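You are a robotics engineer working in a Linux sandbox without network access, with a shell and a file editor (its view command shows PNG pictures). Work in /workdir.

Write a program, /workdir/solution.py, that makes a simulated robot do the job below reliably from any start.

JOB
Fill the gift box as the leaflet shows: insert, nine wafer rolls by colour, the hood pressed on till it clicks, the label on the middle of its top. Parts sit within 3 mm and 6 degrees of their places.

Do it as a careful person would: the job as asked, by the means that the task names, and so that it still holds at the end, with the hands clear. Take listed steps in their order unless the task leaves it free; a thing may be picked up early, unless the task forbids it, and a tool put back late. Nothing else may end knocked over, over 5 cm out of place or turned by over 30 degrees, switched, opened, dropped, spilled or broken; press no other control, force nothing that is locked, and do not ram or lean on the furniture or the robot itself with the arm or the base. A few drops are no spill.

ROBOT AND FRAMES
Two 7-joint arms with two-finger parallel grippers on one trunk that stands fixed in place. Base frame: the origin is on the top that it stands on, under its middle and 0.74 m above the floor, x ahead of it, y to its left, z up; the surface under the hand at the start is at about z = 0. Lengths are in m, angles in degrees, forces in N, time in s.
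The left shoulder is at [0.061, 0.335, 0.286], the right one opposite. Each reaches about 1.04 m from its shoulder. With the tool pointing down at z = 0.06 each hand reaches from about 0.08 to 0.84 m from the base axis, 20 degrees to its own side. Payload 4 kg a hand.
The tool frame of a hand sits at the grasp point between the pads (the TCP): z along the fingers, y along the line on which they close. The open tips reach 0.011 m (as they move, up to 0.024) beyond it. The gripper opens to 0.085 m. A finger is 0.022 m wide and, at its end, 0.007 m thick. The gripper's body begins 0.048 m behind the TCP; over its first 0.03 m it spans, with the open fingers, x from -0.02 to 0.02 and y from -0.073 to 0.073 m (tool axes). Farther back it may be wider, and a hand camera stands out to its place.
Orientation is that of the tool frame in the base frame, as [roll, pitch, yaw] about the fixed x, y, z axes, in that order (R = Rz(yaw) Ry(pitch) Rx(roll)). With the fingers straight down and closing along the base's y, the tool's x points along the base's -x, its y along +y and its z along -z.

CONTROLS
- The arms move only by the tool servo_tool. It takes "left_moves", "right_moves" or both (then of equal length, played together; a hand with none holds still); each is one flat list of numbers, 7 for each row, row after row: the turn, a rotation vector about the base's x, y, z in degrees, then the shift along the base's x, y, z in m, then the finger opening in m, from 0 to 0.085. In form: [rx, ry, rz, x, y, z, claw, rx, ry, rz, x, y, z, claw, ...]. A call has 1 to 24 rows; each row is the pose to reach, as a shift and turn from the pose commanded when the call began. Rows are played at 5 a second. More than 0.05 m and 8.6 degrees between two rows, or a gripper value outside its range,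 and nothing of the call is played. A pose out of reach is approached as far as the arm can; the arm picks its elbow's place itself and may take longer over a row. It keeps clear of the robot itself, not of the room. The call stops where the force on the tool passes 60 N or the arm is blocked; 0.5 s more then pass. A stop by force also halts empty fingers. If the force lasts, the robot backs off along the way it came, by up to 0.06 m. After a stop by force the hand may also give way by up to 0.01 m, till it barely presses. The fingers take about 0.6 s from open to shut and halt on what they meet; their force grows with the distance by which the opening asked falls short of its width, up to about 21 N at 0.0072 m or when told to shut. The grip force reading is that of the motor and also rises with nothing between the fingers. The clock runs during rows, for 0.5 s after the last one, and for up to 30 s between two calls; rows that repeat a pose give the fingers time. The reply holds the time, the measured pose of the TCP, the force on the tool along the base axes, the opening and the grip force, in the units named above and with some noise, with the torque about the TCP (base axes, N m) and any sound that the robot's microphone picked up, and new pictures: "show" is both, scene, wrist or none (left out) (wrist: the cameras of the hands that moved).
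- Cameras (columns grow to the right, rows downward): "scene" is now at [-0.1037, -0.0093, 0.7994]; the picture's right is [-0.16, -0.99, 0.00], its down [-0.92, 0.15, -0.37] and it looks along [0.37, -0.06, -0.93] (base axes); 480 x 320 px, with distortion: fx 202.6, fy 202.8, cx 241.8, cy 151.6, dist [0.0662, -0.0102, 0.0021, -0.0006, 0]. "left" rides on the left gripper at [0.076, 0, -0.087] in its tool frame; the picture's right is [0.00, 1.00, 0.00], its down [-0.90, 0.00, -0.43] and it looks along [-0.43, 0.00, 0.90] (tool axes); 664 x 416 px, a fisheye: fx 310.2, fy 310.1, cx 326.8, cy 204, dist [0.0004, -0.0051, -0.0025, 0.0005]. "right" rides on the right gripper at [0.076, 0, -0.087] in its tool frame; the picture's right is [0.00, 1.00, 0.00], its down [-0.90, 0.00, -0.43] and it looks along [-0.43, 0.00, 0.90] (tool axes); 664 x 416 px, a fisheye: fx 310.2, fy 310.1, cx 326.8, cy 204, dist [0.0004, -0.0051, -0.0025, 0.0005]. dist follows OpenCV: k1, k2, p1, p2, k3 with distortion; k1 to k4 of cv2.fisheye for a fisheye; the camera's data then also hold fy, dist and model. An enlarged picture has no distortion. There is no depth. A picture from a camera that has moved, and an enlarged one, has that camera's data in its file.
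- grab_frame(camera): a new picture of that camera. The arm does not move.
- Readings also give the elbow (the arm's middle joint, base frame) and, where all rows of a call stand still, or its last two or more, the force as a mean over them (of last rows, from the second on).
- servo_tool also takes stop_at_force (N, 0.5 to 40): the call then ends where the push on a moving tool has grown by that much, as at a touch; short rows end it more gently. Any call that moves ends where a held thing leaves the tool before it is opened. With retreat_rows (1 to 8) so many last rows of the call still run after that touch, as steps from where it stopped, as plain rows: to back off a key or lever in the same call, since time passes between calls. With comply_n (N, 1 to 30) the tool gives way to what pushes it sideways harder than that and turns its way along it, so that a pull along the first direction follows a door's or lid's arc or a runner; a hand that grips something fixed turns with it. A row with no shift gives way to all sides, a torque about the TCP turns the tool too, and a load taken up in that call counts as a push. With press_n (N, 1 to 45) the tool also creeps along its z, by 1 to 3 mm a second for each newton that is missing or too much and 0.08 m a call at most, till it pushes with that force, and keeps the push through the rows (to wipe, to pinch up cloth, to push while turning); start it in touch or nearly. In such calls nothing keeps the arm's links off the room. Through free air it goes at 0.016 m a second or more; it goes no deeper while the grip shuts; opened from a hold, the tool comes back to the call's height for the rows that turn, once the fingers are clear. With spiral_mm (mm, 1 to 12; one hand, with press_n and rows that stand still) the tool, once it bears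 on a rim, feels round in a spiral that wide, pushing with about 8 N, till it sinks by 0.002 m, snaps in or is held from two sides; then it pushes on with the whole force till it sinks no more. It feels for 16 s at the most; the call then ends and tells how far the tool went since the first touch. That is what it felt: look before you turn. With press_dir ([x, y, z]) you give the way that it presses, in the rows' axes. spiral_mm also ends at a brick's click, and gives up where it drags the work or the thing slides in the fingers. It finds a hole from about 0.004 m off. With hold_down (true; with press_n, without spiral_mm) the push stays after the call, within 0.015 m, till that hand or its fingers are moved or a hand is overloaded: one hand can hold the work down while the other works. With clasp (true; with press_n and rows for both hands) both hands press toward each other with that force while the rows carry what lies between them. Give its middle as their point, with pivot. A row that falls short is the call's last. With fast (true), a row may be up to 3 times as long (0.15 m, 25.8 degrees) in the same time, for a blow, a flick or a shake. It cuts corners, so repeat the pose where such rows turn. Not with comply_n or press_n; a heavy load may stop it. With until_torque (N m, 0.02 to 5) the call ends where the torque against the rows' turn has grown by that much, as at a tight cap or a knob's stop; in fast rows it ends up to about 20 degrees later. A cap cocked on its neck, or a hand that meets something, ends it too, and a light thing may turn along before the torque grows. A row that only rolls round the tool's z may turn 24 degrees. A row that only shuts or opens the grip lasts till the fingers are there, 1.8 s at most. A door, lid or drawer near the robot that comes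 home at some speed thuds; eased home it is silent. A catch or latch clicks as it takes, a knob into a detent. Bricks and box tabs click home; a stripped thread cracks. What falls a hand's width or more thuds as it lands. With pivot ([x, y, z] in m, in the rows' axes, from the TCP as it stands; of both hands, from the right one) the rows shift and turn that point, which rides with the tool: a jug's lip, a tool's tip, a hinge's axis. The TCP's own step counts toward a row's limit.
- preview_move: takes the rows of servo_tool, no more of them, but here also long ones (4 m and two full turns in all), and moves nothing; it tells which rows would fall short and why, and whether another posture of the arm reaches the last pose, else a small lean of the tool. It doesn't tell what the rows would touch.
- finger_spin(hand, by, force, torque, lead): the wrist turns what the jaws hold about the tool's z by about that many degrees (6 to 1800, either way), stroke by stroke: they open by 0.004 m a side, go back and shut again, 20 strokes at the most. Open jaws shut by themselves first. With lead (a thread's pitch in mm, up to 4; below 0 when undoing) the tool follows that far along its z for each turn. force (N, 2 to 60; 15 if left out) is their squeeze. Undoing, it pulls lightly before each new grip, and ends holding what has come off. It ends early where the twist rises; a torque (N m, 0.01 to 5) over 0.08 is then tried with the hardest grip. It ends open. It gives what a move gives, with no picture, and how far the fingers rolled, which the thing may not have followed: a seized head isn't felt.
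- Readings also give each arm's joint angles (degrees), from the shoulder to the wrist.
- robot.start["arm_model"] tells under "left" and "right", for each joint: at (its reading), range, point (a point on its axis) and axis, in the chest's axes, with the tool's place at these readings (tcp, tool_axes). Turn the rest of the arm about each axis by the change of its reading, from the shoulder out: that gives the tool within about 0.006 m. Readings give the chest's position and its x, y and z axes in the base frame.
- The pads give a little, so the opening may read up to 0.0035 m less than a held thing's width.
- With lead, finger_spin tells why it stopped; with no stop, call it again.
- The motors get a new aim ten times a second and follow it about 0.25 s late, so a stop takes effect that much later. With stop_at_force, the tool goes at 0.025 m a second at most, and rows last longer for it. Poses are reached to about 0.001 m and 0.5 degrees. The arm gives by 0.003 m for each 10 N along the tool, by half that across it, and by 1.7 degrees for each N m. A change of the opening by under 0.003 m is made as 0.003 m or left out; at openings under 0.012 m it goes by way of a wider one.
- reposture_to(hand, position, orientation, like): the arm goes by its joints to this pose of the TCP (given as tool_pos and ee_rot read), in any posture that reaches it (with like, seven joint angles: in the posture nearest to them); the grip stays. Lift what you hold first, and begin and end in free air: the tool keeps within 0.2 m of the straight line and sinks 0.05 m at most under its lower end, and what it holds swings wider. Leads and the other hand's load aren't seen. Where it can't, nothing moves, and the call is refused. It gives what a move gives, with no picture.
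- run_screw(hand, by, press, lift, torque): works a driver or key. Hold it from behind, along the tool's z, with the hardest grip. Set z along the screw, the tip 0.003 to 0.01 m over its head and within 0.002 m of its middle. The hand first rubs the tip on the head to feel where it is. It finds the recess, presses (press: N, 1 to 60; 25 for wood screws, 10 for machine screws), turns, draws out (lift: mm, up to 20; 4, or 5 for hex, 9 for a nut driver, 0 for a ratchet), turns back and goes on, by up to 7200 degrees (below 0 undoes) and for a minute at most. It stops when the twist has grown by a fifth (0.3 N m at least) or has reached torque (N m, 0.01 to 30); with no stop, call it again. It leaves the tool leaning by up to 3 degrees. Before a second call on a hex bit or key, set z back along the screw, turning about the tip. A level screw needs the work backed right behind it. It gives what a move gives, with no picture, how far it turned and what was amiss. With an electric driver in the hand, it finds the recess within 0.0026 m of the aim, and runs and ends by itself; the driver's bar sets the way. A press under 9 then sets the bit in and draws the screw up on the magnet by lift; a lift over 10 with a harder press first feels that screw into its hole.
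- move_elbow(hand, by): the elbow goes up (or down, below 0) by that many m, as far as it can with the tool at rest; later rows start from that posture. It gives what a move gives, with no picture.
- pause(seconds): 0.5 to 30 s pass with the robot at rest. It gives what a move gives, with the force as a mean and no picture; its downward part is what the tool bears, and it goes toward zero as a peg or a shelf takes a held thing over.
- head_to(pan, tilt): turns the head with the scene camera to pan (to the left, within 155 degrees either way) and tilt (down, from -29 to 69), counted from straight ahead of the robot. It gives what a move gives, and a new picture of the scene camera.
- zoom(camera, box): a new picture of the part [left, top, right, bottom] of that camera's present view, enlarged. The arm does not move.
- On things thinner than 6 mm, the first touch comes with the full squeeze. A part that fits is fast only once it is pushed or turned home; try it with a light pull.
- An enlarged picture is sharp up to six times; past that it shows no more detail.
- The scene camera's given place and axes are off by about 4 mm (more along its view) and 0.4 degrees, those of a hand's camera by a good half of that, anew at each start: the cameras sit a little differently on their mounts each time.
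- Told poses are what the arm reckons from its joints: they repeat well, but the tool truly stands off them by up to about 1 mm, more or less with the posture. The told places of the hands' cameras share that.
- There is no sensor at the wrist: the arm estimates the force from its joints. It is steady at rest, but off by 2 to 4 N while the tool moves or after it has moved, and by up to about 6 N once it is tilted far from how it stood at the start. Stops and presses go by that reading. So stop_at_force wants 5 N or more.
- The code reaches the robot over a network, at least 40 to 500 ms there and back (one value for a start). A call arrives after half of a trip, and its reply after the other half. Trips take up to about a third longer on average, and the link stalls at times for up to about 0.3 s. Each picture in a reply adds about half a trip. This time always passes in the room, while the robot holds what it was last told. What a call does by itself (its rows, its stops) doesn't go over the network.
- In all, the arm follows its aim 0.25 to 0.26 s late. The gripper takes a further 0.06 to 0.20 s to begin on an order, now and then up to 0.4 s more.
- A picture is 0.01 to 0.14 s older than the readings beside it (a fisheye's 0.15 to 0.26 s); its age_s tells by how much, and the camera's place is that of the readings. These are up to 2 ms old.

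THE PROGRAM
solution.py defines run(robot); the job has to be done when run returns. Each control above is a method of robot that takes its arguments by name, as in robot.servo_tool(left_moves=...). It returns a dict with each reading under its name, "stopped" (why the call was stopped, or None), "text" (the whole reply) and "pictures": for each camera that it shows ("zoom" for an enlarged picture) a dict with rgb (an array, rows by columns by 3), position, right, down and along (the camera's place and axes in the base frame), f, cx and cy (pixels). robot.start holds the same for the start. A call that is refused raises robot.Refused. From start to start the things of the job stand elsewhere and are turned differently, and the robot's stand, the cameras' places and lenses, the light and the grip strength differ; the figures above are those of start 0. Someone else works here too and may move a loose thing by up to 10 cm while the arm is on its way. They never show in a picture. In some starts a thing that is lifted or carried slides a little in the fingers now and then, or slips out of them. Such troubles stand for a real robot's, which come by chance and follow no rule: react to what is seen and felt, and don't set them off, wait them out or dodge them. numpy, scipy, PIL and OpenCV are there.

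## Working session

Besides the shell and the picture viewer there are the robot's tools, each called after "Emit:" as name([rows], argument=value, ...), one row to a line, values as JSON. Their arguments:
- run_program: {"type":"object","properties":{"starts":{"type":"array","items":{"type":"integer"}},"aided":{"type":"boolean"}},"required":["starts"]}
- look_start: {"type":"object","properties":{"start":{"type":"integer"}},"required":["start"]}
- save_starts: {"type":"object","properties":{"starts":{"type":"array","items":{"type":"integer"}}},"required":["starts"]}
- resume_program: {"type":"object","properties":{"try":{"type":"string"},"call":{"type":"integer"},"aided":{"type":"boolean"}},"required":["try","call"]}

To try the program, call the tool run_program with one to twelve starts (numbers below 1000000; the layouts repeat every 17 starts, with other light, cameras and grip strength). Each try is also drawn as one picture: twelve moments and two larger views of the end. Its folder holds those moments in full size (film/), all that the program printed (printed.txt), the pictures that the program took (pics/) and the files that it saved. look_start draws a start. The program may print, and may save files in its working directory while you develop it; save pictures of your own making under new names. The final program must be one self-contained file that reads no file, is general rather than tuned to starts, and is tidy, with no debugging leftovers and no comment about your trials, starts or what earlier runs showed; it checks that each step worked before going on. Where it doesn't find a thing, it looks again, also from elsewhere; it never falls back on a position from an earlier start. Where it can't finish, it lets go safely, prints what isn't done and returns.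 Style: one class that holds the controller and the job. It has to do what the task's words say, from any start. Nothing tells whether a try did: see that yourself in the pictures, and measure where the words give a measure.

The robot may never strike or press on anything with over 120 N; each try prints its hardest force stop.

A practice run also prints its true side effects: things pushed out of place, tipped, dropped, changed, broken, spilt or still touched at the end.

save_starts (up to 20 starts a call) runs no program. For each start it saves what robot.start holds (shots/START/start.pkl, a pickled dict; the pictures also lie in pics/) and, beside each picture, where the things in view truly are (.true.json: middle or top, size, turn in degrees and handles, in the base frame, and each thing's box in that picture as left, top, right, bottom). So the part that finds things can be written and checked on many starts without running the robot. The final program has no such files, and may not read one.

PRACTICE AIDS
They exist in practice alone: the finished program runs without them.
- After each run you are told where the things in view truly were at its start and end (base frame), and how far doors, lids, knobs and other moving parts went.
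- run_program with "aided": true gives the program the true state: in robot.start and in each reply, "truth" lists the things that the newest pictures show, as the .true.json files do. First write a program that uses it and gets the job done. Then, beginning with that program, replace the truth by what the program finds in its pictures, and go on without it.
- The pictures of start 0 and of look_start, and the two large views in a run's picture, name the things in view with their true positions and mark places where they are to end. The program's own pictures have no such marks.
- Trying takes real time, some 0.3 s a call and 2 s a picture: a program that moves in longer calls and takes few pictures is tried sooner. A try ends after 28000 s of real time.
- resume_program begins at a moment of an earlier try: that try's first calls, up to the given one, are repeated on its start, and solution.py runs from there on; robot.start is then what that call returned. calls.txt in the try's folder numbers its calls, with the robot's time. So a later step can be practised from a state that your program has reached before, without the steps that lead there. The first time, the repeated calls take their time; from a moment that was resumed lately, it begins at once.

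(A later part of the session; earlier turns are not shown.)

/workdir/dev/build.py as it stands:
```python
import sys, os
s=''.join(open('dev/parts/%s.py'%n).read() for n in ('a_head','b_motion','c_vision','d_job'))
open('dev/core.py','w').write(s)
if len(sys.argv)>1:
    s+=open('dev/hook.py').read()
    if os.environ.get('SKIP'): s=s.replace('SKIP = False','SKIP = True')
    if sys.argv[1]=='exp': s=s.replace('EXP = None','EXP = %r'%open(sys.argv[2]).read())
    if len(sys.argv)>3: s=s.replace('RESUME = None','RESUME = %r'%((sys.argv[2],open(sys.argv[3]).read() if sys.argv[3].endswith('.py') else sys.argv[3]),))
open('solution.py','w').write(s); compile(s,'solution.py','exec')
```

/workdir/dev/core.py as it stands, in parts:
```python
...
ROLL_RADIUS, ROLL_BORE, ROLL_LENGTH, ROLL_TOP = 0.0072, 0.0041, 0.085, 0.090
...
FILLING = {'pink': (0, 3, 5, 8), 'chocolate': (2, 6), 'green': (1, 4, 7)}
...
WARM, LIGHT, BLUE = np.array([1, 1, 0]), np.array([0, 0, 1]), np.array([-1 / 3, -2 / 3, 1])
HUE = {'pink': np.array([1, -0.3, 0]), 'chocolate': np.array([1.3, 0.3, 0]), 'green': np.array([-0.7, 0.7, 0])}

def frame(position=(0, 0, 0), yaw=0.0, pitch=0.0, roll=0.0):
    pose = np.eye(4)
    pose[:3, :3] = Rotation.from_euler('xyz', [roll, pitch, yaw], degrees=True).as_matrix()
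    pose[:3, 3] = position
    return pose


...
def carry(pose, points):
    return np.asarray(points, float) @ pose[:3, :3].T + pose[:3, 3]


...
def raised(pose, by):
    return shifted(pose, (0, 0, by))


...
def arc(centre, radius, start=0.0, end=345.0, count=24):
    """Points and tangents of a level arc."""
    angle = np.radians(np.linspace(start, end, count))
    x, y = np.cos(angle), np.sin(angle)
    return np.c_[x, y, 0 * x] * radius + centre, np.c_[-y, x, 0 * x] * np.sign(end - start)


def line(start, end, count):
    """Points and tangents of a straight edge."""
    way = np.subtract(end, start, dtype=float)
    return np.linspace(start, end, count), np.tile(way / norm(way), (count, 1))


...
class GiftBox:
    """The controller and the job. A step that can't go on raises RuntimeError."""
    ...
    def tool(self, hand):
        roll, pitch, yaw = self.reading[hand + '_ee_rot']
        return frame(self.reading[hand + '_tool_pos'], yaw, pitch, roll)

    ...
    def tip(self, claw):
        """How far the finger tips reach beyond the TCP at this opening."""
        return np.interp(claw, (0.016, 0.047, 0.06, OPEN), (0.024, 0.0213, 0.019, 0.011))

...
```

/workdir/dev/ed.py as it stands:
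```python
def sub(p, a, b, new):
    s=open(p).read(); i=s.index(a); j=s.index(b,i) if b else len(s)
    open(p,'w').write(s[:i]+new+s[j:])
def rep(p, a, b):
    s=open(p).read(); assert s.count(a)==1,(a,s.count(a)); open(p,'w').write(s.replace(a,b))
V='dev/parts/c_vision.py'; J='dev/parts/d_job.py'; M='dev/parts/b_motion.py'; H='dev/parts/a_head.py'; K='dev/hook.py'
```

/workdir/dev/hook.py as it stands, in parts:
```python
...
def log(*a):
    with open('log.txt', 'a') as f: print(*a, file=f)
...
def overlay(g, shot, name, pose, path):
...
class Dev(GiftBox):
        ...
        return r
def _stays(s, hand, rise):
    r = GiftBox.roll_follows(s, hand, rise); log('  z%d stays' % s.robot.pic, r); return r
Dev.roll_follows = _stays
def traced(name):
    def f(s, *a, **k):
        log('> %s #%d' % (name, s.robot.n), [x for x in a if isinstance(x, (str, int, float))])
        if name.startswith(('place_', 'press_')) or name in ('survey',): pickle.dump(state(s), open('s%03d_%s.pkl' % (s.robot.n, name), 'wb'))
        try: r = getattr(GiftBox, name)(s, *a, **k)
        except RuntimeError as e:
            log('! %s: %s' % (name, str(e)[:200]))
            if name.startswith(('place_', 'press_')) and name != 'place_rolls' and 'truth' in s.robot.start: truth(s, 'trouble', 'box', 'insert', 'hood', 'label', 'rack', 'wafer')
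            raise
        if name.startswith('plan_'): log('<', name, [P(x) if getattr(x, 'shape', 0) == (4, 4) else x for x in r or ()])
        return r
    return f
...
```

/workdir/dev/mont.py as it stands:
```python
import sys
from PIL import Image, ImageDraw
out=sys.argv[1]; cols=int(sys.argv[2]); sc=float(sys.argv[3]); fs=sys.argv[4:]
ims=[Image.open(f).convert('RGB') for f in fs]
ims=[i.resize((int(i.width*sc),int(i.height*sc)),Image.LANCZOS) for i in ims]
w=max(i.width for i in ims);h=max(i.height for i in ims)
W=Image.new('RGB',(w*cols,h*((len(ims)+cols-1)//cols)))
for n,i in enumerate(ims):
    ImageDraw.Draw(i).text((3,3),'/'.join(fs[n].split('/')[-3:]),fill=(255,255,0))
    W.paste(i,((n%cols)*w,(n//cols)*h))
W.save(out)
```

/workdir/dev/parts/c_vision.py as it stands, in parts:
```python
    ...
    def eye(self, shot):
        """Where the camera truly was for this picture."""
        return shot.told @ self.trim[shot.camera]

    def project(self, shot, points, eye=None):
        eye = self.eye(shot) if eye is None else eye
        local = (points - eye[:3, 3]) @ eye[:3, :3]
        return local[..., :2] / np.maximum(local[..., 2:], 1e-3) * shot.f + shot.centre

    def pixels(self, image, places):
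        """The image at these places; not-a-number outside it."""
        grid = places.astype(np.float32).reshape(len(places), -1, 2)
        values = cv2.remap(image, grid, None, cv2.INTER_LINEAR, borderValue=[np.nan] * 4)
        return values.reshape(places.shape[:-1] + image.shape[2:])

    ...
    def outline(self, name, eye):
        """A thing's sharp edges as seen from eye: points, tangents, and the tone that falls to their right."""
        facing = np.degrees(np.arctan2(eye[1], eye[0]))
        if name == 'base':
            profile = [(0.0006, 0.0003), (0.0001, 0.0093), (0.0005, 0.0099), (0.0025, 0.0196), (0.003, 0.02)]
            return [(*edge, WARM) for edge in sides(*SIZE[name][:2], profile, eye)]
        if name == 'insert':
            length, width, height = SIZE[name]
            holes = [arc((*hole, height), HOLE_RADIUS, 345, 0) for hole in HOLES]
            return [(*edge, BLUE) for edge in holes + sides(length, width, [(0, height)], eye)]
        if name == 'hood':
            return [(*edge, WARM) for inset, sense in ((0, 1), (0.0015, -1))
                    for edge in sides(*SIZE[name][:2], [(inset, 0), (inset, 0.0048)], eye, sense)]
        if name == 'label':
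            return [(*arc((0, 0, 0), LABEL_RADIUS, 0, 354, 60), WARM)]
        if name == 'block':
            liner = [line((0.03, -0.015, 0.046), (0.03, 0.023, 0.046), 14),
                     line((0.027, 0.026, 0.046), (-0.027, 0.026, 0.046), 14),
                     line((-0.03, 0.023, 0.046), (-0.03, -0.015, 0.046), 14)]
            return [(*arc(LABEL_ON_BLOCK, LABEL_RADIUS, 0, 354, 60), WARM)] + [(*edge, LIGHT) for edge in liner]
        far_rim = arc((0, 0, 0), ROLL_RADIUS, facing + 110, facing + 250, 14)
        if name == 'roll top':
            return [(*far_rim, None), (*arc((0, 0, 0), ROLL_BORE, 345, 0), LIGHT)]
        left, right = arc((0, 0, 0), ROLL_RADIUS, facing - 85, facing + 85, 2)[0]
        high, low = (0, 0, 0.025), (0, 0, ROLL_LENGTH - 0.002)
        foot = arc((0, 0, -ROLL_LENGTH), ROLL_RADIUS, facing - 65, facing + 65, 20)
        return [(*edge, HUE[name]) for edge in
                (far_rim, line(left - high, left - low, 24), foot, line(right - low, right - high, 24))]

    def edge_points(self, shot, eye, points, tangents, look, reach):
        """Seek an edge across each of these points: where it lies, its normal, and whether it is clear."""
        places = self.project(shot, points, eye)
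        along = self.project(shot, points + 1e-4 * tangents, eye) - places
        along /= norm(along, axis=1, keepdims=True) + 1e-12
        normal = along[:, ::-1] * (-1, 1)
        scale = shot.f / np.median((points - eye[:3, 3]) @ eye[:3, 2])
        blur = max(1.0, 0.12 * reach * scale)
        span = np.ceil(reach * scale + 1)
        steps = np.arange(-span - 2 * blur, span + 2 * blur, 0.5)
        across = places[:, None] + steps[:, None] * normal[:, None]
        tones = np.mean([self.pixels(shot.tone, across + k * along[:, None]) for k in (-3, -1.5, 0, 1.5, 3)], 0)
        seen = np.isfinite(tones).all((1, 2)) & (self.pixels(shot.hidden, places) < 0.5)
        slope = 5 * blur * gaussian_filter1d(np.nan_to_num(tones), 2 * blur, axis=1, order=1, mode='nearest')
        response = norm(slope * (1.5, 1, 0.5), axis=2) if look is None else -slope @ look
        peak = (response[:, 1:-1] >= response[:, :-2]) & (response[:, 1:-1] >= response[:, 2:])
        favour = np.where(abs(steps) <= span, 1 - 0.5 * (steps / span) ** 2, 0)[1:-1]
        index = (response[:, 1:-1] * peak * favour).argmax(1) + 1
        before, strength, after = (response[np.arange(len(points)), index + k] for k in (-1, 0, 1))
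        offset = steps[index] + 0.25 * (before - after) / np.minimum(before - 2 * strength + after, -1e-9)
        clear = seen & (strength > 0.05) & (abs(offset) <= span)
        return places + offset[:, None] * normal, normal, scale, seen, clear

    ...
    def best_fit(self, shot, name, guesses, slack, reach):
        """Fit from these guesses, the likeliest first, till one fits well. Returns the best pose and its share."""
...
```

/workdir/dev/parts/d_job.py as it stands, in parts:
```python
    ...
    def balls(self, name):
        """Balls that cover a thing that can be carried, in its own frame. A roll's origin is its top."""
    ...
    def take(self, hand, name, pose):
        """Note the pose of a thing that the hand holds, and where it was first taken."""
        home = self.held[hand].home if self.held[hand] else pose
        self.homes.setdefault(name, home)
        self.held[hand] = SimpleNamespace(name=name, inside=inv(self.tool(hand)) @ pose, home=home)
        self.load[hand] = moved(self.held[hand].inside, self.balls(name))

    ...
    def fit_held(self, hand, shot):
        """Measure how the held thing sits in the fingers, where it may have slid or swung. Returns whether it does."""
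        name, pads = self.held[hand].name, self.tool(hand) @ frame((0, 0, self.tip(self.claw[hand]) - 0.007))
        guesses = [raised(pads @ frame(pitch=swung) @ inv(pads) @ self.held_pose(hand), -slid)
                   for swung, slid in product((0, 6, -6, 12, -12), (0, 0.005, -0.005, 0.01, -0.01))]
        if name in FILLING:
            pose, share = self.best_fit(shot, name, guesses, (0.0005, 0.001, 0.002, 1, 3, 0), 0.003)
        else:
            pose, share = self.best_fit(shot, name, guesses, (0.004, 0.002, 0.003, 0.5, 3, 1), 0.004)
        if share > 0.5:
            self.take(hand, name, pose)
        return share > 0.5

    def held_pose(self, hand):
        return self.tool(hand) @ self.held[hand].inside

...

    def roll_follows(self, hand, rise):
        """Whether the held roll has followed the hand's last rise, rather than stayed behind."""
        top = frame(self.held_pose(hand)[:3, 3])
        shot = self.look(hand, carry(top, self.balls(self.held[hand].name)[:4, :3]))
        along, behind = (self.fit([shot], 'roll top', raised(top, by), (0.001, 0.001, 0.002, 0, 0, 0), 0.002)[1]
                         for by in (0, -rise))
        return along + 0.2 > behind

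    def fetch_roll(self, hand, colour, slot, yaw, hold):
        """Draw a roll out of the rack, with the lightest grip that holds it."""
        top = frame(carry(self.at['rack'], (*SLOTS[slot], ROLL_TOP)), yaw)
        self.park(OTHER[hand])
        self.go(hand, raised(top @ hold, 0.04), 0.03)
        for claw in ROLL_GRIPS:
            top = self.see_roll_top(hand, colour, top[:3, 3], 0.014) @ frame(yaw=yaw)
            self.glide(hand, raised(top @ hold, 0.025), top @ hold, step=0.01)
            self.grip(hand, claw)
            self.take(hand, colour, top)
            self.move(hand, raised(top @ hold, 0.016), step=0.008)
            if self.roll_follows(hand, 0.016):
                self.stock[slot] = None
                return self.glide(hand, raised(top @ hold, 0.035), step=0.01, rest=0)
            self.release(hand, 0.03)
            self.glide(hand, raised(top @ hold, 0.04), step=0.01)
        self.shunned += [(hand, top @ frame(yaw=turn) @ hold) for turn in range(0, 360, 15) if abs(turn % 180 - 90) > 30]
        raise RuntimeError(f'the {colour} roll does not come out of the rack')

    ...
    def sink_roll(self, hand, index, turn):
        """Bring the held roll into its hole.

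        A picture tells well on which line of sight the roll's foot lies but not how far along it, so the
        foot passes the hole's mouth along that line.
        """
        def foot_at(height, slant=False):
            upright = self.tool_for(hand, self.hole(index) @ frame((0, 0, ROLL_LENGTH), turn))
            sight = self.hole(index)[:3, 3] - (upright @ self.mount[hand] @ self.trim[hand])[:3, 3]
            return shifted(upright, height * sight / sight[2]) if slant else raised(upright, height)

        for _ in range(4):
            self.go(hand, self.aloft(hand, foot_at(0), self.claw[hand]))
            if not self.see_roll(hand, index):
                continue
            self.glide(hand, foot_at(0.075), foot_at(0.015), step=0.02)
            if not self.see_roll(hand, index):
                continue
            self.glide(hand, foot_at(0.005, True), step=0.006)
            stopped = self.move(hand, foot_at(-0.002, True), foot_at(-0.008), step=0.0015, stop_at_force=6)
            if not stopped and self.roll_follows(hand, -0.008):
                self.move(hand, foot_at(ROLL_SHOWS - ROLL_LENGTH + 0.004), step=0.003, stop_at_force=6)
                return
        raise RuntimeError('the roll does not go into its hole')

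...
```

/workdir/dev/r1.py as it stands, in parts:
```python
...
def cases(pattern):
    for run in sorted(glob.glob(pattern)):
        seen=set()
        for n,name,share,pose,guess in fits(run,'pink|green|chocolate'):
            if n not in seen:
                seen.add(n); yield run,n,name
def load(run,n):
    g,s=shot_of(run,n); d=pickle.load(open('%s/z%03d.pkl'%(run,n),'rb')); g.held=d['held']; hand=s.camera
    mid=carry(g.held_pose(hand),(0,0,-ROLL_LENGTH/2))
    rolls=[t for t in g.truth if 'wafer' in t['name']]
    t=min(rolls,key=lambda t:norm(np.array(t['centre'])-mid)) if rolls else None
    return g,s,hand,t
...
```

View /tmp/m.png

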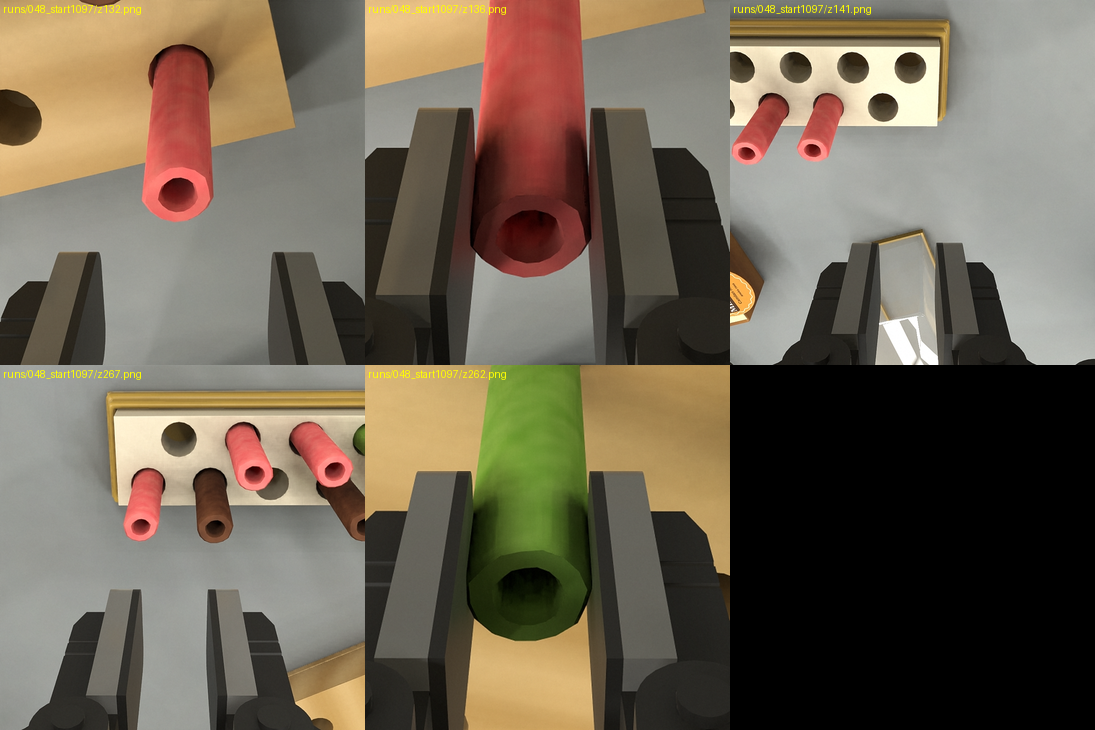

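```bash
cd /workdir; cat > dev/gs.py <<'E'
import re,glob,sys,numpy as np
for run in sorted(sum((glob.glob(a) for a in sys.argv[1:]),[])):
    L=open(run+'/log.txt').read().split('\n'); out=[]; cur=None
    for l in L:
        if l.startswith('> fetch_roll'): cur=[]; col=re.findall(r"'(\w+)'",l)[1][0]; on=True
        m=re.match(r'  #\d+ +\d+s (\w+) \w .* g ([\d.]+) ([\d.]+)',l)
        if m and cur is not None:
            gap,f=float(m[2]),float(m[3])
            if gap<17: cur.append((gap,f))
            elif cur:
                a=np.array(cur); out.append('%s%.1f:%.1f/%.1f/%.1f%s'%(col,a[0,0],a[0,1],a[:,1].mean(),a[:,1].min(),'' if len(a)>7 else '!')); cur=[]
        if l.startswith('> place_hood'): break
    print(run[5:].replace('_start',':'),' '.join(out))
E
python dev/gs.py 'runs/04[28]_*'
```

```text
042:29 p14.7:1.0/1.2/0.8 p15.3:1.0/1.1/0.8 p15.3:0.4/0.7/0.3 p15.3:0.0/0.1/0.0! p14.4:1.6/1.3/1.0 c14.7:0.7/1.1/0.7 c14.7:1.0/0.9/0.4 g15.3:0.5/0.7/0.1 g15.3:0.5/0.3/0.0 g15.3:0.0/0.1/0.0! g14.4:0.7/1.1/0.6
042:30 p14.7:0.8/0.7/0.1 p15.2:0.3/0.6/0.0 p15.2:0.2/0.3/0.1 p14.5:1.1/0.9/0.4 c14.7:0.5/0.9/0.5 c15.2:1.4/0.7/0.0 g14.7:0.7/0.6/0.0 g14.7:0.9/0.8/0.5 g15.2:0.7/0.8/0.3
042:31 p15.2:0.2/0.5/0.2 p14.8:0.5/1.0/0.5 p15.2:0.8/0.6/0.0 p15.2:0.3/0.5/0.0 c14.8:1.1/0.8/0.4 c15.2:0.4/0.6/0.1 g15.2:0.7/0.6/0.1 g14.4:1.1/0.8/0.5 g14.8:0.7/0.9/0.5
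042:32 p15.2:0.3/0.3/0.1 p15.2:0.2/0.1/0.0! p14.5:1.1/0.7/0.4 p14.7:0.6/0.8/0.5 p15.2:0.3/0.6/0.3 c15.2:1.0/0.8/0.3 c15.2:0.2/0.6/0.2 g15.2:0.6/0.5/0.0 g14.7:1.1/1.2/0.8 g15.2:0.5/0.4/0.1
042:33 p15.5:0.4/0.6/0.2 p14.9:0.9/0.9/0.4 p15.2:1.4/0.7/0.3 p15.2:0.4/0.5/0.2 c14.9:1.4/1.1/0.6 c15.2:0.8/0.7/0.3 g15.2:0.5/0.6/0.3 g14.9:1.1/1.3/0.9 g15.2:0.4/0.5/0.0
042:34 p15.0:0.5/0.6/0.5 p15.0:0.7/0.3/0.0 p15.0:0.2/0.5/0.1 p14.7:0.9/1.1/0.7 c15.0:0.5/0.5/0.4 c14.3:1.1/1.1/0.4 g14.7:1.0/1.0/0.7 g15.0:1.1/0.8/0.3 g15.0:0.1/0.2/0.0
042:35 p15.2:1.3/1.0/0.2 p15.2:0.3/0.3/0.0 p15.2:0.1/0.1/0.0! p14.5:1.0/1.1/0.7 p14.7:0.8/1.1/0.7 c15.2:1.2/0.9/0.5 c15.2:0.0/0.3/0.0 g15.2:1.1/0.9/0.4 g15.2:0.3/0.7/0.3 g15.2:0.3/0.5/0.1
042:36 
042:37 p15.1:0.6/0.6/0.4 p15.1:0.2/0.4/0.0 p14.8:1.2/1.1/0.6 p14.8:0.6/0.9/0.3 c15.1:0.3/0.5/0.1 c15.1:0.5/0.5/0.1 g15.1:0.6/0.6/0.2 g15.1:0.4/0.2/0.1 g15.1:0.7/0.4/0.1
042:38 p15.1:0.2/0.5/0.1 p15.1:0.3/0.4/0.1 p15.1:0.0/0.1/0.0! p14.3:1.4/1.2/0.8 p14.8:0.7/1.2/0.7 c15.1:0.5/0.8/0.4 c15.1:0.7/0.5/0.0 g15.1:0.2/0.3/0.0 g14.8:1.2/1.4/1.0 g15.1:0.5/1.0/0.5
042:39 p15.1:0.2/0.3/0.0 p14.8:1.0/1.3/0.7 p14.8:0.8/0.8/0.5 p15.1:0.7/0.5/0.1 c15.1:0.4/0.5/0.1 c15.1:0.4/0.3/0.0 g14.8:0.9/1.0/0.7 g15.1:0.3/0.6/0.1 g15.1:0.0/0.2/0.0
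042:40 p15.2:0.2/0.6/0.2 p14.9:1.1/1.0/0.7 p15.2:1.3/0.7/0.1 p15.2:0.0/0.5/0.0 c14.9:0.4/0.8/0.4 c15.2:1.1/0.9/0.7 g15.2:0.4/0.7/0.4 g15.2:0.1/0.1/0.1! g14.3:1.1/0.8/0.2 g14.9:1.2/1.0/0.5
048:1008 p15.3:1.0/0.8/0.4 p15.3:0.1/0.4/0.1 p14.7:0.5/1.3/0.5 p14.7:0.4/0.6/0.0 c15.3:0.7/0.5/0.1 c15.3:0.5/0.4/0.0 g14.4:1.2/0.9/0.4 g14.7:1.1/0.9/0.6 g15.3:1.1/0.8/0.3
048:1015 p15.2:0.3/0.7/0.3 p15.2:0.7/0.5/0.1 p14.9:1.0/1.2/0.7 p14.9:1.3/1.0/0.8 c15.2:0.4/0.5/0.2 c15.2:0.4/0.2/0.0 g14.9:1.1/1.2/0.6 g14.9:1.2/0.9/0.6 g15.2:0.2/0.3/0.1
048:1026 p15.3:1.3/0.9/0.2 p15.3:0.6/0.5/0.2 p15.0:1.3/1.3/0.9 p15.0:0.8/1.0/0.4 c15.3:0.7/0.9/0.2 c15.3:0.5/0.5/0.1 g15.0:0.2/0.8/0.2 g15.0:0.5/0.7/0.3 g15.3:0.7/0.5/0.2
048:1031 p14.8:1.3/1.0/0.5 p14.8:0.9/0.7/0.2 p15.2:0.9/0.7/0.4 p15.2:0.6/0.6/0.2 c15.2:1.3/0.9/0.5 c15.2:0.3/0.4/0.1 g15.2:0.3/0.4/0.0 g15.2:0.7/0.6/0.2 g14.4:0.7/0.9/0.1
048:1032 p15.2:0.7/0.6/0.2 p15.2:1.1/0.6/0.1 p14.8:1.7/1.2/0.7 p15.2:0.6/0.9/0.5 c15.2:0.4/0.3/0.0 c15.2:0.0/0.0/0.0! c14.4:1.1/1.0/0.6 g14.8:0.6/0.7/0.2 g14.8:0.8/1.1/0.7 g15.2:0.8/1.1/0.8
048:1044 p15.0:0.5/0.5/0.3 p15.3:0.9/0.8/0.5 p15.3:0.4/0.5/0.1 p15.0:1.6/1.4/0.8 c15.3:1.1/0.8/0.2 c15.3:0.2/0.7/0.2 g15.3:0.5/0.7/0.1 g15.3:0.4/0.5/0.0 g15.0:1.7/1.4/0.9
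048:1063 p14.4:1.1/0.8/0.4 p14.8:0.9/0.8/0.3 p15.2:0.6/0.3/0.0 p15.2:0.4/0.6/0.1 c14.8:0.8/0.9/0.7 c15.2:0.4/0.4/0.1 g15.2:1.0/0.7/0.2 g15.2:0.3/0.6/0.0 g14.8:0.8/1.0/0.7
048:1075 p15.2:0.6/0.8/0.5 p15.2:0.4/0.3/0.0 p15.2:0.0/0.0/0.0! p14.4:1.1/1.1/0.6 p14.7:1.6/1.2/0.7 c14.7:1.1/0.9/0.5 c15.2:0.7/0.9/0.6 g14.7:0.4/0.6/0.4 g15.2:1.0/0.7/0.3 g15.2:0.8/0.8/0.1
048:1082 p15.0:1.0/0.8/0.4 p15.3:0.4/0.3/0.0 p15.3:0.1/0.1/0.0! p14.3:1.1/1.0/0.5 p15.0:1.5/1.3/0.9 c15.3:0.8/0.6/0.0 c15.3:0.1/0.1/0.1! c14.3:0.8/1.1/0.5 g15.0:0.7/0.8/0.5 g15.3:0.9/0.9/0.3 g15.3:0.2/0.3/0.0
048:1094 p14.8:1.0/1.3/1.0 p15.1:1.2/0.7/0.2 p15.1:0.1/0.5/0.1 p14.8:0.9/1.1/0.7 c14.8:1.0/0.9/0.4 c15.1:0.9/0.9/0.5 g15.1:0.5/0.5/0.1 g15.1:0.2/0.3/0.1 g14.8:0.7/1.2/0.7
048:1097 p14.7:1.1/1.0/0.6 p15.2:0.6/0.7/0.3 p15.2:0.3/0.3/0.0 p15.2:0.4/0.1/0.0! p15.2:0.5/0.6/0.2 c14.7:1.1/0.9/0.5 c14.7:1.0/1.0/0.3 g15.2:0.8/0.8/0.3 g15.2:0.1/0.2/0.0! g15.2:0.4/0.4/0.0 g14.7:1.1/1.0/0.6
048:36 p15.2:0.9/1.0/0.5 p15.2:0.0/0.3/0.0 p15.2:0.2/0.5/0.0 p14.7:1.8/1.4/0.7 c15.2:0.9/0.8/0.3 c15.2:0.1/0.1/0.1! c14.5:0.7/1.0/0.6 g15.2:0.7/0.6/0.1 g15.2:0.3/0.2/0.1 g15.2:0.0/0.0/0.0! g14.5:0.8/1.0/0.8
```

```bash
cd /workdir; cat > dev/r2.py <<'E'
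import sys; argv=sys.argv; sys.argv=argv[:1]
exec(open('dev/r1.py').read())
base_outline=GiftBox.outline
def mk(rim,bore,side,foot,rimlook):
    def outline(self,name,eye):
        if name not in HUE: return base_outline(self,name,eye)
        facing=np.degrees(np.arctan2(eye[1],eye[0]))
        far=arc((0,0,0),ROLL_RADIUS,facing+110,facing+250,rim)
        left,right=arc((0,0,0),ROLL_RADIUS,facing-85,facing+85,2)[0]
        high,low=(0,0,0.025),(0,0,ROLL_LENGTH-0.002)
        ft=arc((0,0,-ROLL_LENGTH),ROLL_RADIUS,facing-65,facing+65,foot)
        out=[(*e,HUE[name]) for e in (line(left-high,left-low,side),ft,line(right-low,right-high,side))]
        out.append((*far,HUE[name] if rimlook else None))
        if bore: out.append((*arc((0,0,0),ROLL_BORE,345,0,bore),LIGHT))
        return out
    return outline
VAR={'old':mk(14,0,24,20,1),'rim':mk(40,0,12,20,1),'rimN':mk(40,0,12,20,0),'bore':mk(24,24,12,24,1),'boreN':mk(24,24,12,24,0)}
rng=np.random.default_rng(0)
C=list(cases('runs/04[28]_*')); res={k:[] for k in VAR}
for i,(run,n,name) in enumerate(C):
    g,s,hand,t=load(run,n)
    if t is None or norm(carry(g.held_pose(hand),(0,0,-ROLL_LENGTH/2))-t['centre'])>0.02: continue
    if not (i%3==0 or (run[-4:],n) in (('1032',272),('1094',258),('rt36',216))): continue
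    P0=g.held_pose(hand); pads=g.tool(hand)@frame((0,0,g.tip(g.claw[hand])-0.007))
    for mode in (0,1):
        sw,sl=(0,0) if mode==0 else (rng.uniform(-8,8),rng.uniform(-.009,.009))
        Pm=raised(pads@frame(pitch=sw)@inv(pads)@P0,sl)
        for k,f in VAR.items():
            GiftBox.outline=f; g.take(hand,name,Pm); ok=g.fit_held(hand,s); p=g.held_pose(hand)
            e=(carry(p,(0,0,-ROLL_LENGTH/2))-t['centre'])*1000
            res[k].append((mode,ok,e[2],np.hypot(*e[:2]),np.degrees(np.arccos(min(p[2,2],1))),i))
for k,r in res.items():
    r=np.array(r,float)
    for mode in (0,1):
        a=r[r[:,0]==mode]; print(k,mode,len(a),'fail',int((a[:,1]==0).sum()),'z med %.1f mad %.2f'%(np.median(a[:,2]),np.median(abs(a[:,2]-np.median(a[:,2])))),'>2.5:',int((abs(a[:,2])>2.5).sum()),'>4:',int((abs(a[:,2])>4).sum()),'tilt p50 %.1f p95 %.1f max %.1f'%(np.median(a[:,4]),np.percentile(a[:,4],95),a[:,4].max()))
E
time python dev/r2.py
```

```text
old 0 141 fail 0 z med -0.7 mad 0.41 >2.5: 3 >4: 2 tilt p50 0.6 p95 1.5 max 1.9
old 1 141 fail 0 z med -0.7 mad 1.04 >2.5: 56 >4: 51 tilt p50 1.1 p95 4.8 max 7.3
rim 0 141 fail 0 z med -0.8 mad 0.38 >2.5: 1 >4: 0 tilt p50 0.7 p95 1.6 max 2.1
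rim 1 141 fail 0 z med -0.6 mad 0.55 >2.5: 11 >4: 10 tilt p50 0.9 p95 5.2 max 11.4
rimN 0 141 fail 0 z med -0.8 mad 0.36 >2.5: 2 >4: 1 tilt p50 0.7 p95 1.7 max 4.6
rimN 1 141 fail 0 z med -0.6 mad 0.58 >2.5: 20 >4: 19 tilt p50 0.9 p95 5.4 max 7.8
bore 0 141 fail 0 z med -0.8 mad 0.35 >2.5: 0 >4: 0 tilt p50 0.6 p95 1.5 max 4.9
bore 1 141 fail 0 z med -0.6 mad 0.52 >2.5: 10 >4: 8 tilt p50 0.8 p95 5.4 max 9.1
boreN 0 141 fail 0 z med -0.8 mad 0.39 >2.5: 1 >4: 0 tilt p50 0.6 p95 1.5 max 5.3
boreN 1 141 fail 0 z med -0.6 mad 0.50 >2.5: 9 >4: 7 tilt p50 0.8 p95 5.4 max 9.1
real	5m7.990s
user	5m7.913s
sys	0m0.208s
```

```bash
cd /workdir; cat > /tmp/e.py <<'E'
exec(open('dev/ed.py').read())
sub(V,"        far_rim = arc(","    def edge_points",'''        far_rim = arc((0, 0, 0), ROLL_RADIUS, facing + 110, facing + 250, 14 if name == 'roll top' else 24)
        bore = (*arc((0, 0, 0), ROLL_BORE, 345, 0), LIGHT)
        if name == 'roll top':
            return [(*far_rim, None), bore]
        left, right = arc((0, 0, 0), ROLL_RADIUS, facing - 85, facing + 85, 2)[0]
        high, low = (0, 0, 0.025), (0, 0, ROLL_LENGTH - 0.002)
        foot = arc((0, 0, -ROLL_LENGTH), ROLL_RADIUS, facing - 65, facing + 65)
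        return [bore] + [(*edge, HUE[name]) for edge in
                         (far_rim, line(left - high, left - low, 12), foot, line(right - low, right - high, 12))]

    def scan(self, shot, name, poses):
        """For each of many poses, how well a thing's outline runs along the picture's edges, from 0 to 1."""
        eye, turns, scores = self.eye(shot), poses[:, :3, :3].transpose(0, 2, 1), []
        tone = cv2.GaussianBlur(shot.tone, None, 1.5)
        tone[shot.hidden > 0.5] = np.nan
        for points, tangents, look in self.outline(name, carry(inv(poses[len(poses) // 2]), eye[:3, 3])):
            spots = points @ turns + poses[:, None, :3, 3]
            places = self.project(shot, spots)
            along = self.project(shot, spots + 1e-4 * tangents @ turns) - places
            width = 0.0007 * shot.f / norm(spots - eye[:3, 3], axis=2, keepdims=True)
            normal = along[..., ::-1] * (-1, 1) * width / norm(along, axis=2, keepdims=True)
            fall = (self.pixels(tone, places - normal) - self.pixels(tone, places + normal)) @ look
            scores.append(np.nan_to_num(np.clip(fall / 0.2, -0.5, 1)))
        return np.concatenate(scores, 1).mean(1)

''')
sub(J,"        guesses = [raised(pads @","        if share > 0.5:",'''        swings, slides = np.arange(-15, 15.1, 0.5), np.arange(-14, 14.1) * 0.001
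        swung = np.array([pads @ frame(pitch=swing) @ inv(pads) @ self.held_pose(hand) for swing in swings])
        guesses = (np.array([frame((0, 0, slide)) for slide in slides])[:, None] @ swung).reshape(-1, 4, 4)
        doubt = (4 * abs(slides)[:, None] + 0.003 * abs(swings)).ravel()
        guess = guesses[(self.scan(shot, name, guesses) - doubt).argmax()]
        if name in FILLING:
            pose, share = self.fit([shot], name, guess, (0.0005, 0.001, 0.001, 1, 1.5, 0), 0.002)
        else:
            pose, share = self.best_fit(shot, name, [guess, self.held_pose(hand)], (0.004, 0.002, 0.003, 0.5, 3, 1), 0.004)
''')
E
python /tmp/e.py; python dev/build.py; cat > dev/r2.py <<'E'
import sys; argv=sys.argv; sys.argv=argv[:1]
exec(open('dev/r1.py').read())
rng=np.random.default_rng(0)
C=list(cases('runs/04[28]_*')); r=[]; shares=[]
_f=GiftBox.fit
def fit(s,*a,**k):
    o=_f(s,*a,**k); shares.append(o[1]); return o
GiftBox.fit=fit
for i,(run,n,name) in enumerate(C):
    g,s,hand,t=load(run,n)
    if t is None or norm(carry(g.held_pose(hand),(0,0,-ROLL_LENGTH/2))-t['centre'])>0.02:
        print('empty',run,n,g.fit_held(hand,s),shares[-1]); continue
    P0=g.held_pose(hand); pads=g.tool(hand)@frame((0,0,g.tip(g.claw[hand])-0.007))
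    for mode in (0,1):
        sw,sl=(0,0) if mode==0 else (rng.uniform(-8,8),rng.uniform(-.009,.009))
        Pm=raised(pads@frame(pitch=sw)@inv(pads)@P0,sl)
        g.take(hand,name,Pm); ok=g.fit_held(hand,s); p=g.held_pose(hand)
        e=(carry(p,(0,0,-ROLL_LENGTH/2))-t['centre'])*1000
        r.append((mode,ok,e[2],np.hypot(*e[:2]),np.degrees(np.arccos(min(p[2,2],1))),i,shares[-1]))
        if abs(e[2]+.7)>2.5 or not ok or r[-1][4]>3.5: print(run[5:],n,name,mode,'inj %.1f %.1f'%(sw,sl*1000),np.round(r[-1],2))
r=np.array(r,float)
for mode in (0,1):
    a=r[r[:,0]==mode]; print(mode,len(a),'fail',int((a[:,1]==0).sum()),'z med %.1f mad %.2f'%(np.median(a[:,2]),np.median(abs(a[:,2]-np.median(a[:,2])))),'>2.5:',int((abs(a[:,2])>2.5).sum()),'>4:',int((abs(a[:,2])>4).sum()),'tilt p50 %.1f p95 %.1f max %.1f'%(np.median(a[:,4]),np.percentile(a[:,4],95),a[:,4].max()),'share',np.percentile(a[:,6],[0,1,5,50]))
E
time python dev/r2.py | tail -32 | cut -c1-170
```

```text
042_start30 201 chocolate 1 inj -2.6 -6.3 [ 1.    1.    0.28  3.32  3.98 27.    0.76]
042_start31 169 chocolate 1 inj 6.8 8.4 [ 1.    1.   -0.11  2.93  4.83 45.    0.79]
042_start31 191 chocolate 0 inj 0.0 0.0 [ 0.    1.   -0.55  2.97  4.97 47.    0.83]
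042_start31 191 chocolate 1 inj 7.7 8.2 [ 1.    1.   -0.19  3.17  4.85 47.    0.83]
042_start34 177 chocolate 0 inj 0.0 0.0 [ 0.    1.   -1.    2.52  4.99 99.    0.75]
042_start34 177 chocolate 1 inj 7.7 1.6 [ 1.    1.   -1.1   2.47  5.02 99.    0.76]
042_start34 199 chocolate 0 inj 0.0 0.0 [  0.     1.    -0.35   1.75   3.85 101.     0.75]
042_start34 199 chocolate 1 inj 2.8 -5.5 [  1.     1.    -0.03   1.88   3.78 101.     0.75]
042_start38 176 chocolate 0 inj 0.0 0.0 [  0.     1.    -0.37   2.71   4.79 153.     0.78]
042_start38 176 chocolate 1 inj 0.5 5.6 [  1.     1.    -0.94   2.39   4.99 153.     0.78]
042_start38 198 chocolate 1 inj -5.3 -1.9 [  1.     1.     0.12   2.58   4.62 155.     0.75]
048_start1008 196 chocolate 0 inj 0.0 0.0 [  0.     1.    -0.9    2.37   4.79 207.     0.71]
048_start1008 196 chocolate 1 inj 7.7 6.1 [  1.     1.    -0.59   2.53   4.69 207.     0.71]
048_start1008 218 chocolate 1 inj 2.1 -2.6 [  1.     1.    -1.2    1.99   4.85 209.     0.71]
048_start1015 192 chocolate 0 inj 0.0 0.0 [  0.     1.    -0.85   2.49   5.   227.     0.74]
048_start1015 192 chocolate 1 inj 1.2 1.1 [  1.     1.    -0.85   2.46   5.05 227.     0.73]
048_start1031 169 chocolate 0 inj 0.0 0.0 [  0.     1.    -1.61   3.2    4.93 261.     0.74]
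048_start1075 148 pink 1 inj 7.5 -7.7 [  1.     1.    -3.85   1.13   1.09 330.     0.8 ]
048_start1075 198 chocolate 1 inj 7.4 -0.7 [  1.     1.    -0.69   2.34   5.03 335.     0.8 ]
048_start1082 185 chocolate 0 inj 0.0 0.0 [  0.     1.    -0.77   2.7    4.71 351.     0.68]
048_start1082 185 chocolate 1 inj 3.5 -1.8 [  1.     1.    -0.68   2.75   4.68 351.     0.68]
empty runs/048_start1097 141 False 0.0
empty runs/048_start1097 143 False 0.0
048_start1097 221 chocolate 1 inj -6.2 -6.1 [  1.     1.    -0.01   3.32   4.09 391.     0.68]
empty runs/048_start1097 267 False 0.1875
empty runs/048_start1097 269 False 0.234375
048_start36 187 chocolate 0 inj 0.0 0.0 [  0.     1.    -1.25   1.86   5.07 409.     0.7 ]
048_start36 187 chocolate 1 inj -5.1 -0.5 [  1.     1.    -1.03   1.99   4.99 409.     0.7 ]
048_start36 216 chocolate 0 inj 0.0 0.0 [  0.     1.    -1.03   2.08   5.91 411.     0.61]
048_start36 216 chocolate 1 inj -2.1 -3.0 [  1.     1.    -0.75   2.26   5.77 411.     0.62]
0 414 fail 0 z med -0.7 mad 0.35 >2.5: 0 >4: 0 tilt p50 0.6 p95 1.8 max 5.9 share [0.589 0.647 0.698 0.809]
1 414 fail 0 z med -0.7 mad 0.48 >2.5: 5 >4: 0 tilt p50 0.7 p95 1.9 max 5.8 share [0.6   0.648 0.691 0.809]
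real	1m2.786s
user	1m2.499s
sys	0m0.348s
```

```bash
cd /workdir; cat > dev/r3.py <<'E'
import sys; argv=sys.argv; sys.argv=argv[:1]
exec(open('dev/r1.py').read())
col=argv[1]; VS=eval(argv[2])
C=[c for c in cases('runs/04[28]_*') if c[2]==col]; R_={}
_f=GiftBox.fit; shares=[]
def fit(s,*a,**k):
    o=_f(s,*a,**k); shares.append(o[1]); return o
GiftBox.fit=fit
for i,(run,n,name) in enumerate(C):
    g,s,hand,t=load(run,n)
    if t is None or norm(carry(g.held_pose(hand),(0,0,-ROLL_LENGTH/2))-t['centre'])>0.02: continue
    P0=g.held_pose(hand)
    for v in VS:
        HUE[col]=np.array(v); g.take(hand,name,P0); ok=g.fit_held(hand,s); p=g.held_pose(hand)
        e=(carry(p,(0,0,-ROLL_LENGTH/2))-t['centre'])*1000
        R_.setdefault(v,[]).append((e[2],np.degrees(np.arccos(min(p[2,2],1))),shares[-1]))
for v,a in R_.items():
    a=np.array(a); print(v,len(a),'z>2.5:',int((abs(a[:,0]+.7)>2).sum()),'tilt p50 %.1f p90 %.1f max %.1f n>3 %d'%(np.median(a[:,1]),np.percentile(a[:,1],90),a[:,1].max(),(a[:,1]>3).sum()),'share',np.percentile(a[:,2],[0,5,50]))
E
python dev/r3.py chocolate "[(1.3,.3,0),(.8,.4,-.35),(.6,.3,-.5),(1,.5,-.4),(1,.7,-.3),(1,.3,-.5)]"; python dev/r3.py pink "[(1,-.3,0),(1,-.6,.1)]"; python dev/r3.py green "[(-.7,.7,0),(-1,.5,0)]"
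```

```text
(1.3, 0.3, 0) 92 z>2.5: 0 tilt p50 0.8 p90 4.3 max 5.9 n>3 11 share [0.589 0.658 0.742]
(0.8, 0.4, -0.35) 92 z>2.5: 0 tilt p50 1.4 p90 5.1 max 5.7 n>3 33 share [0.642 0.718 0.781]
(0.6, 0.3, -0.5) 92 z>2.5: 0 tilt p50 1.4 p90 5.1 max 5.7 n>3 33 share [0.702 0.722 0.8  ]
(1, 0.5, -0.4) 92 z>2.5: 0 tilt p50 1.4 p90 5.1 max 7.5 n>3 33 share [0.642 0.718 0.783]
(1, 0.7, -0.3) 92 z>2.5: 0 tilt p50 1.4 p90 5.1 max 7.5 n>3 33 share [0.642 0.709 0.781]
(1, 0.3, -0.5) 92 z>2.5: 0 tilt p50 1.4 p90 5.1 max 7.5 n>3 34 share [0.702 0.716 0.787]
(1, -0.3, 0) 184 z>2.5: 0 tilt p50 0.6 p90 1.3 max 1.9 n>3 0 share [0.632 0.755 0.832]
(1, -0.6, 0.1) 184 z>2.5: 0 tilt p50 0.6 p90 1.3 max 1.9 n>3 0 share [0.677 0.755 0.828]
(-0.7, 0.7, 0) 138 z>2.5: 0 tilt p50 0.6 p90 1.5 max 2.1 n>3 0 share [0.66  0.713 0.798]
(-1, 0.5, 0) 138 z>2.5: 0 tilt p50 0.6 p90 1.5 max 2.1 n>3 0 share [0.66  0.715 0.801]
```

```bash
cd /workdir; cat > /tmp/a.py <<'E'
import sys; argv=sys.argv; sys.argv=argv[:1]
exec(open('dev/r1.py').read())
k=0
for run,n,v in (('runs/042_start31',191,(1.3,.3,0)),('runs/048_start36',216,(1.3,.3,0)),('runs/042_start29',0,(.6,.3,-.5))):
    HUE['chocolate']=np.array(v)
    for _,m,name in cases(run):
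        if name!='chocolate' or n and m!=n: continue
        g,s,hand,t=load(run,m); g.fit_held(hand,s); p=g.held_pose(hand)
        if p[2,2]<np.cos(np.radians(3)):
            overlay(g,s,name,p,'/tmp/o%d.jpg'%k); im=cv2.imread('/tmp/o%d.jpg'%k); h,w=im.shape[:2]; cv2.imwrite('/tmp/o%d.jpg'%k,im[:,w//5:w*4//5]); k+=1; break
print(k)
E
python /tmp/a.py; python dev/mont.py /tmp/m.png 3 0.75 /tmp/o0.jpg /tmp/o1.jpg /tmp/o2.jpg
```

```text
3
```

View /tmp/m.png

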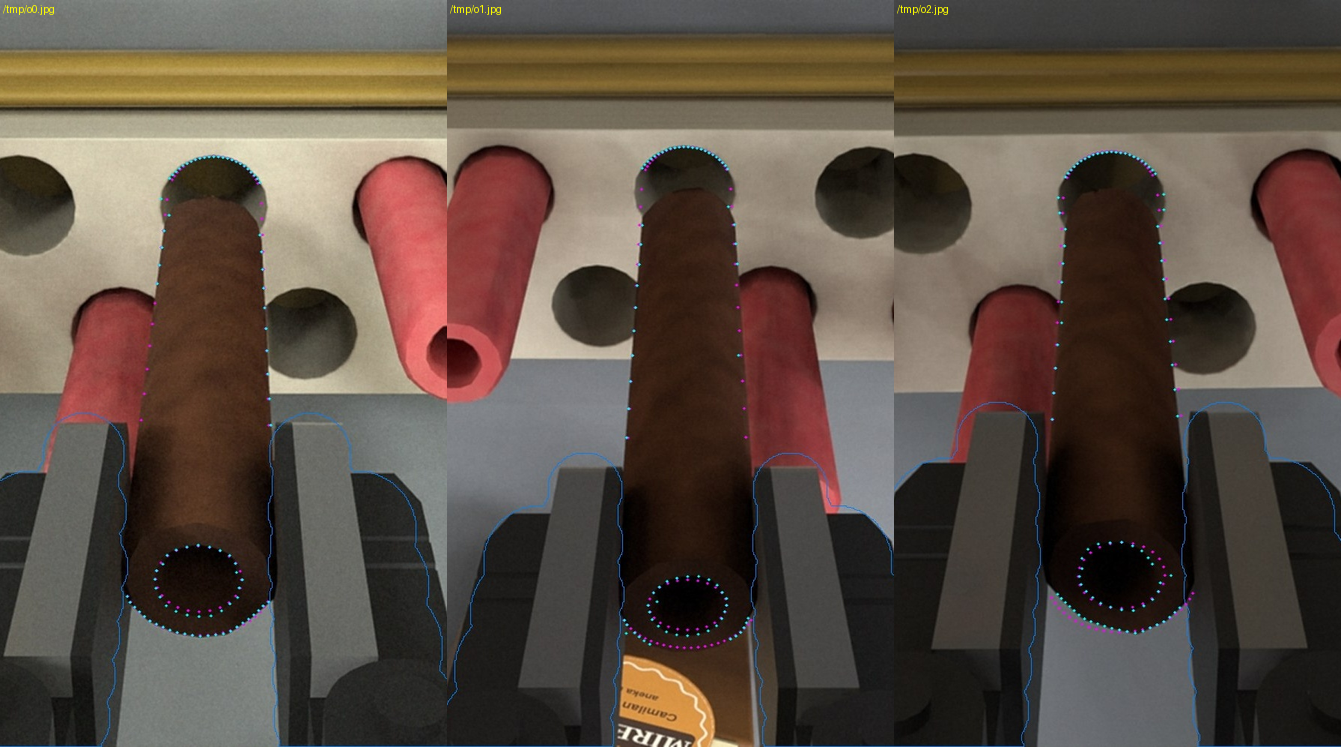

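```bash
cd /workdir; python dev/r3.py chocolate "[(1.5,0,0),(1.5,-.3,0),(1.5,-.6,0),(1.5,-.3,.1),(1.5,0,.1),(1.5,0,.2)]"
```

```text
(1.5, 0, 0) 92 z>2.5: 0 tilt p50 0.7 p90 1.7 max 5.1 n>3 5 share [0.632 0.663 0.734]
(1.5, -0.3, 0) 92 z>2.5: 0 tilt p50 0.6 p90 1.5 max 2.0 n>3 0 share [0.621 0.662 0.726]
(1.5, -0.6, 0) 92 z>2.5: 0 tilt p50 0.6 p90 1.6 max 2.0 n>3 0 share [0.621 0.648 0.723]
(1.5, -0.3, 0.1) 92 z>2.5: 0 tilt p50 0.7 p90 1.6 max 2.0 n>3 0 share [0.621 0.648 0.716]
(1.5, 0, 0.1) 92 z>2.5: 0 tilt p50 0.7 p90 1.5 max 2.0 n>3 0 share [0.621 0.654 0.714]
(1.5, 0, 0.2) 92 z>2.5: 0 tilt p50 0.7 p90 1.5 max 2.0 n>3 0 share [0.543 0.623 0.71 ]
```

```bash
cd /workdir; cat > /tmp/e.py <<'E'
exec(open('dev/ed.py').read())
rep(H,"'chocolate': np.array([1.3, 0.3, 0])","'chocolate': np.array([1.5, -0.4, 0])")
rep(V,"""            fall = (self.pixels(tone, places - normal) - self.pixels(tone, places + normal)) @ look
""","""            fall = self.contrast(self.pixels(tone, places - normal) - self.pixels(tone, places + normal), look)
""")
rep(V,"response = norm(slope * (1.5, 1, 0.5), axis=2) if look is None else -slope @ look","response = self.contrast(-slope, look)")
rep(V,"    def scan(self",'''    def contrast(self, change, look):
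        """How far a change of tone goes in the way looked for; with no such way, in any."""
        return norm(change * (1.5, 1, 0.5), axis=-1) if look is None else change @ look

    def scan(self''')
sub(J,"    def roll_follows","    def fetch_roll",'''    def roll_slide(self, hand):
        """How far the held roll has slid up in the fingers, as it does when it can't follow the hand."""
        top, slides = frame(self.held_pose(hand)[:3, 3]), np.arange(-20, 12.1, 0.5) * 0.001
        shot = self.look(hand, carry(top, self.balls(self.held[hand].name)[:4, :3]))
        return slides[self.scan(shot, 'roll top', np.array([raised(top, slide) for slide in slides])).argmax()]

''')
rep(J,"if self.roll_follows(hand, 0.016):","if self.roll_slide(hand) > -0.004:")
rep(J,"if not stopped and self.roll_follows(hand, -0.008):","if not stopped and self.roll_slide(hand) < 0.003:")
sub(K,"def _stays","def traced",'''def _stays(s, hand):
    r = GiftBox.roll_slide(s, hand); log('  z%d stays %.1f' % (s.robot.pic, r*1000)); return r
Dev.roll_slide = _stays
''')
E
python /tmp/e.py; python dev/build.py; cat > dev/r4.py <<'E'
import sys; argv=sys.argv; sys.argv=argv[:1]
exec(open('dev/r1.py').read())
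out=[]
for run in sorted(glob.glob(argv[1])):
    for m in re.finditer(r'z(\d+) stays (\S+)',open(run+'/log.txt').read()):
        n=int(m[1]); g,s,hand,t=load(run,n); g.look=lambda *a:s
        sl=g.roll_slide(hand)*1000; true=(t['centre'][2]-carry(g.held_pose(hand),(0,0,-ROLL_LENGTH/2))[2])*1000
        out.append((sl,true))
        if abs(sl-true+.7)>2 or abs(sl)>2.6: print(run[5:],n,g.held[hand].name,m[2],'%.1f true %.1f'%(sl,true))
a=np.array(out); print(len(a),np.percentile(a[:,0]-a[:,1],[0,1,5,50,95,99,100]))
E
python dev/r4.py 'runs/04[28]_*'
```

```text
042_start29 137 pink False -16.0 true -15.7
042_start29 192 chocolate True 1.5 true -0.2
042_start29 262 green False -15.0 true -15.6
042_start32 124 pink False -17.0 true -15.3
042_start35 113 pink False -16.0 true -15.6
042_start38 114 pink False -16.0 true -15.9
042_start39 71 pink True 1.5 true 0.1
042_start40 232 green False -17.0 true -15.2
042_start40 261 green True -4.5 true 0.2
048_start1032 232 chocolate False -16.0 true -15.7
048_start1032 275 green True 9.0 true 9.2
048_start1075 114 pink False -18.5 true -15.8
048_start1082 123 pink False -18.5 true -16.0
048_start1082 200 chocolate False -15.5 true -15.4
048_start36 202 chocolate False -16.0 true -16.3
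048_start36 219 chocolate True -3.0 true -2.7
048_start36 280 green False -16.0 true -15.8
428 [-4.712 -1.948 -1.142 -0.208  0.599  1.106  1.705]
```

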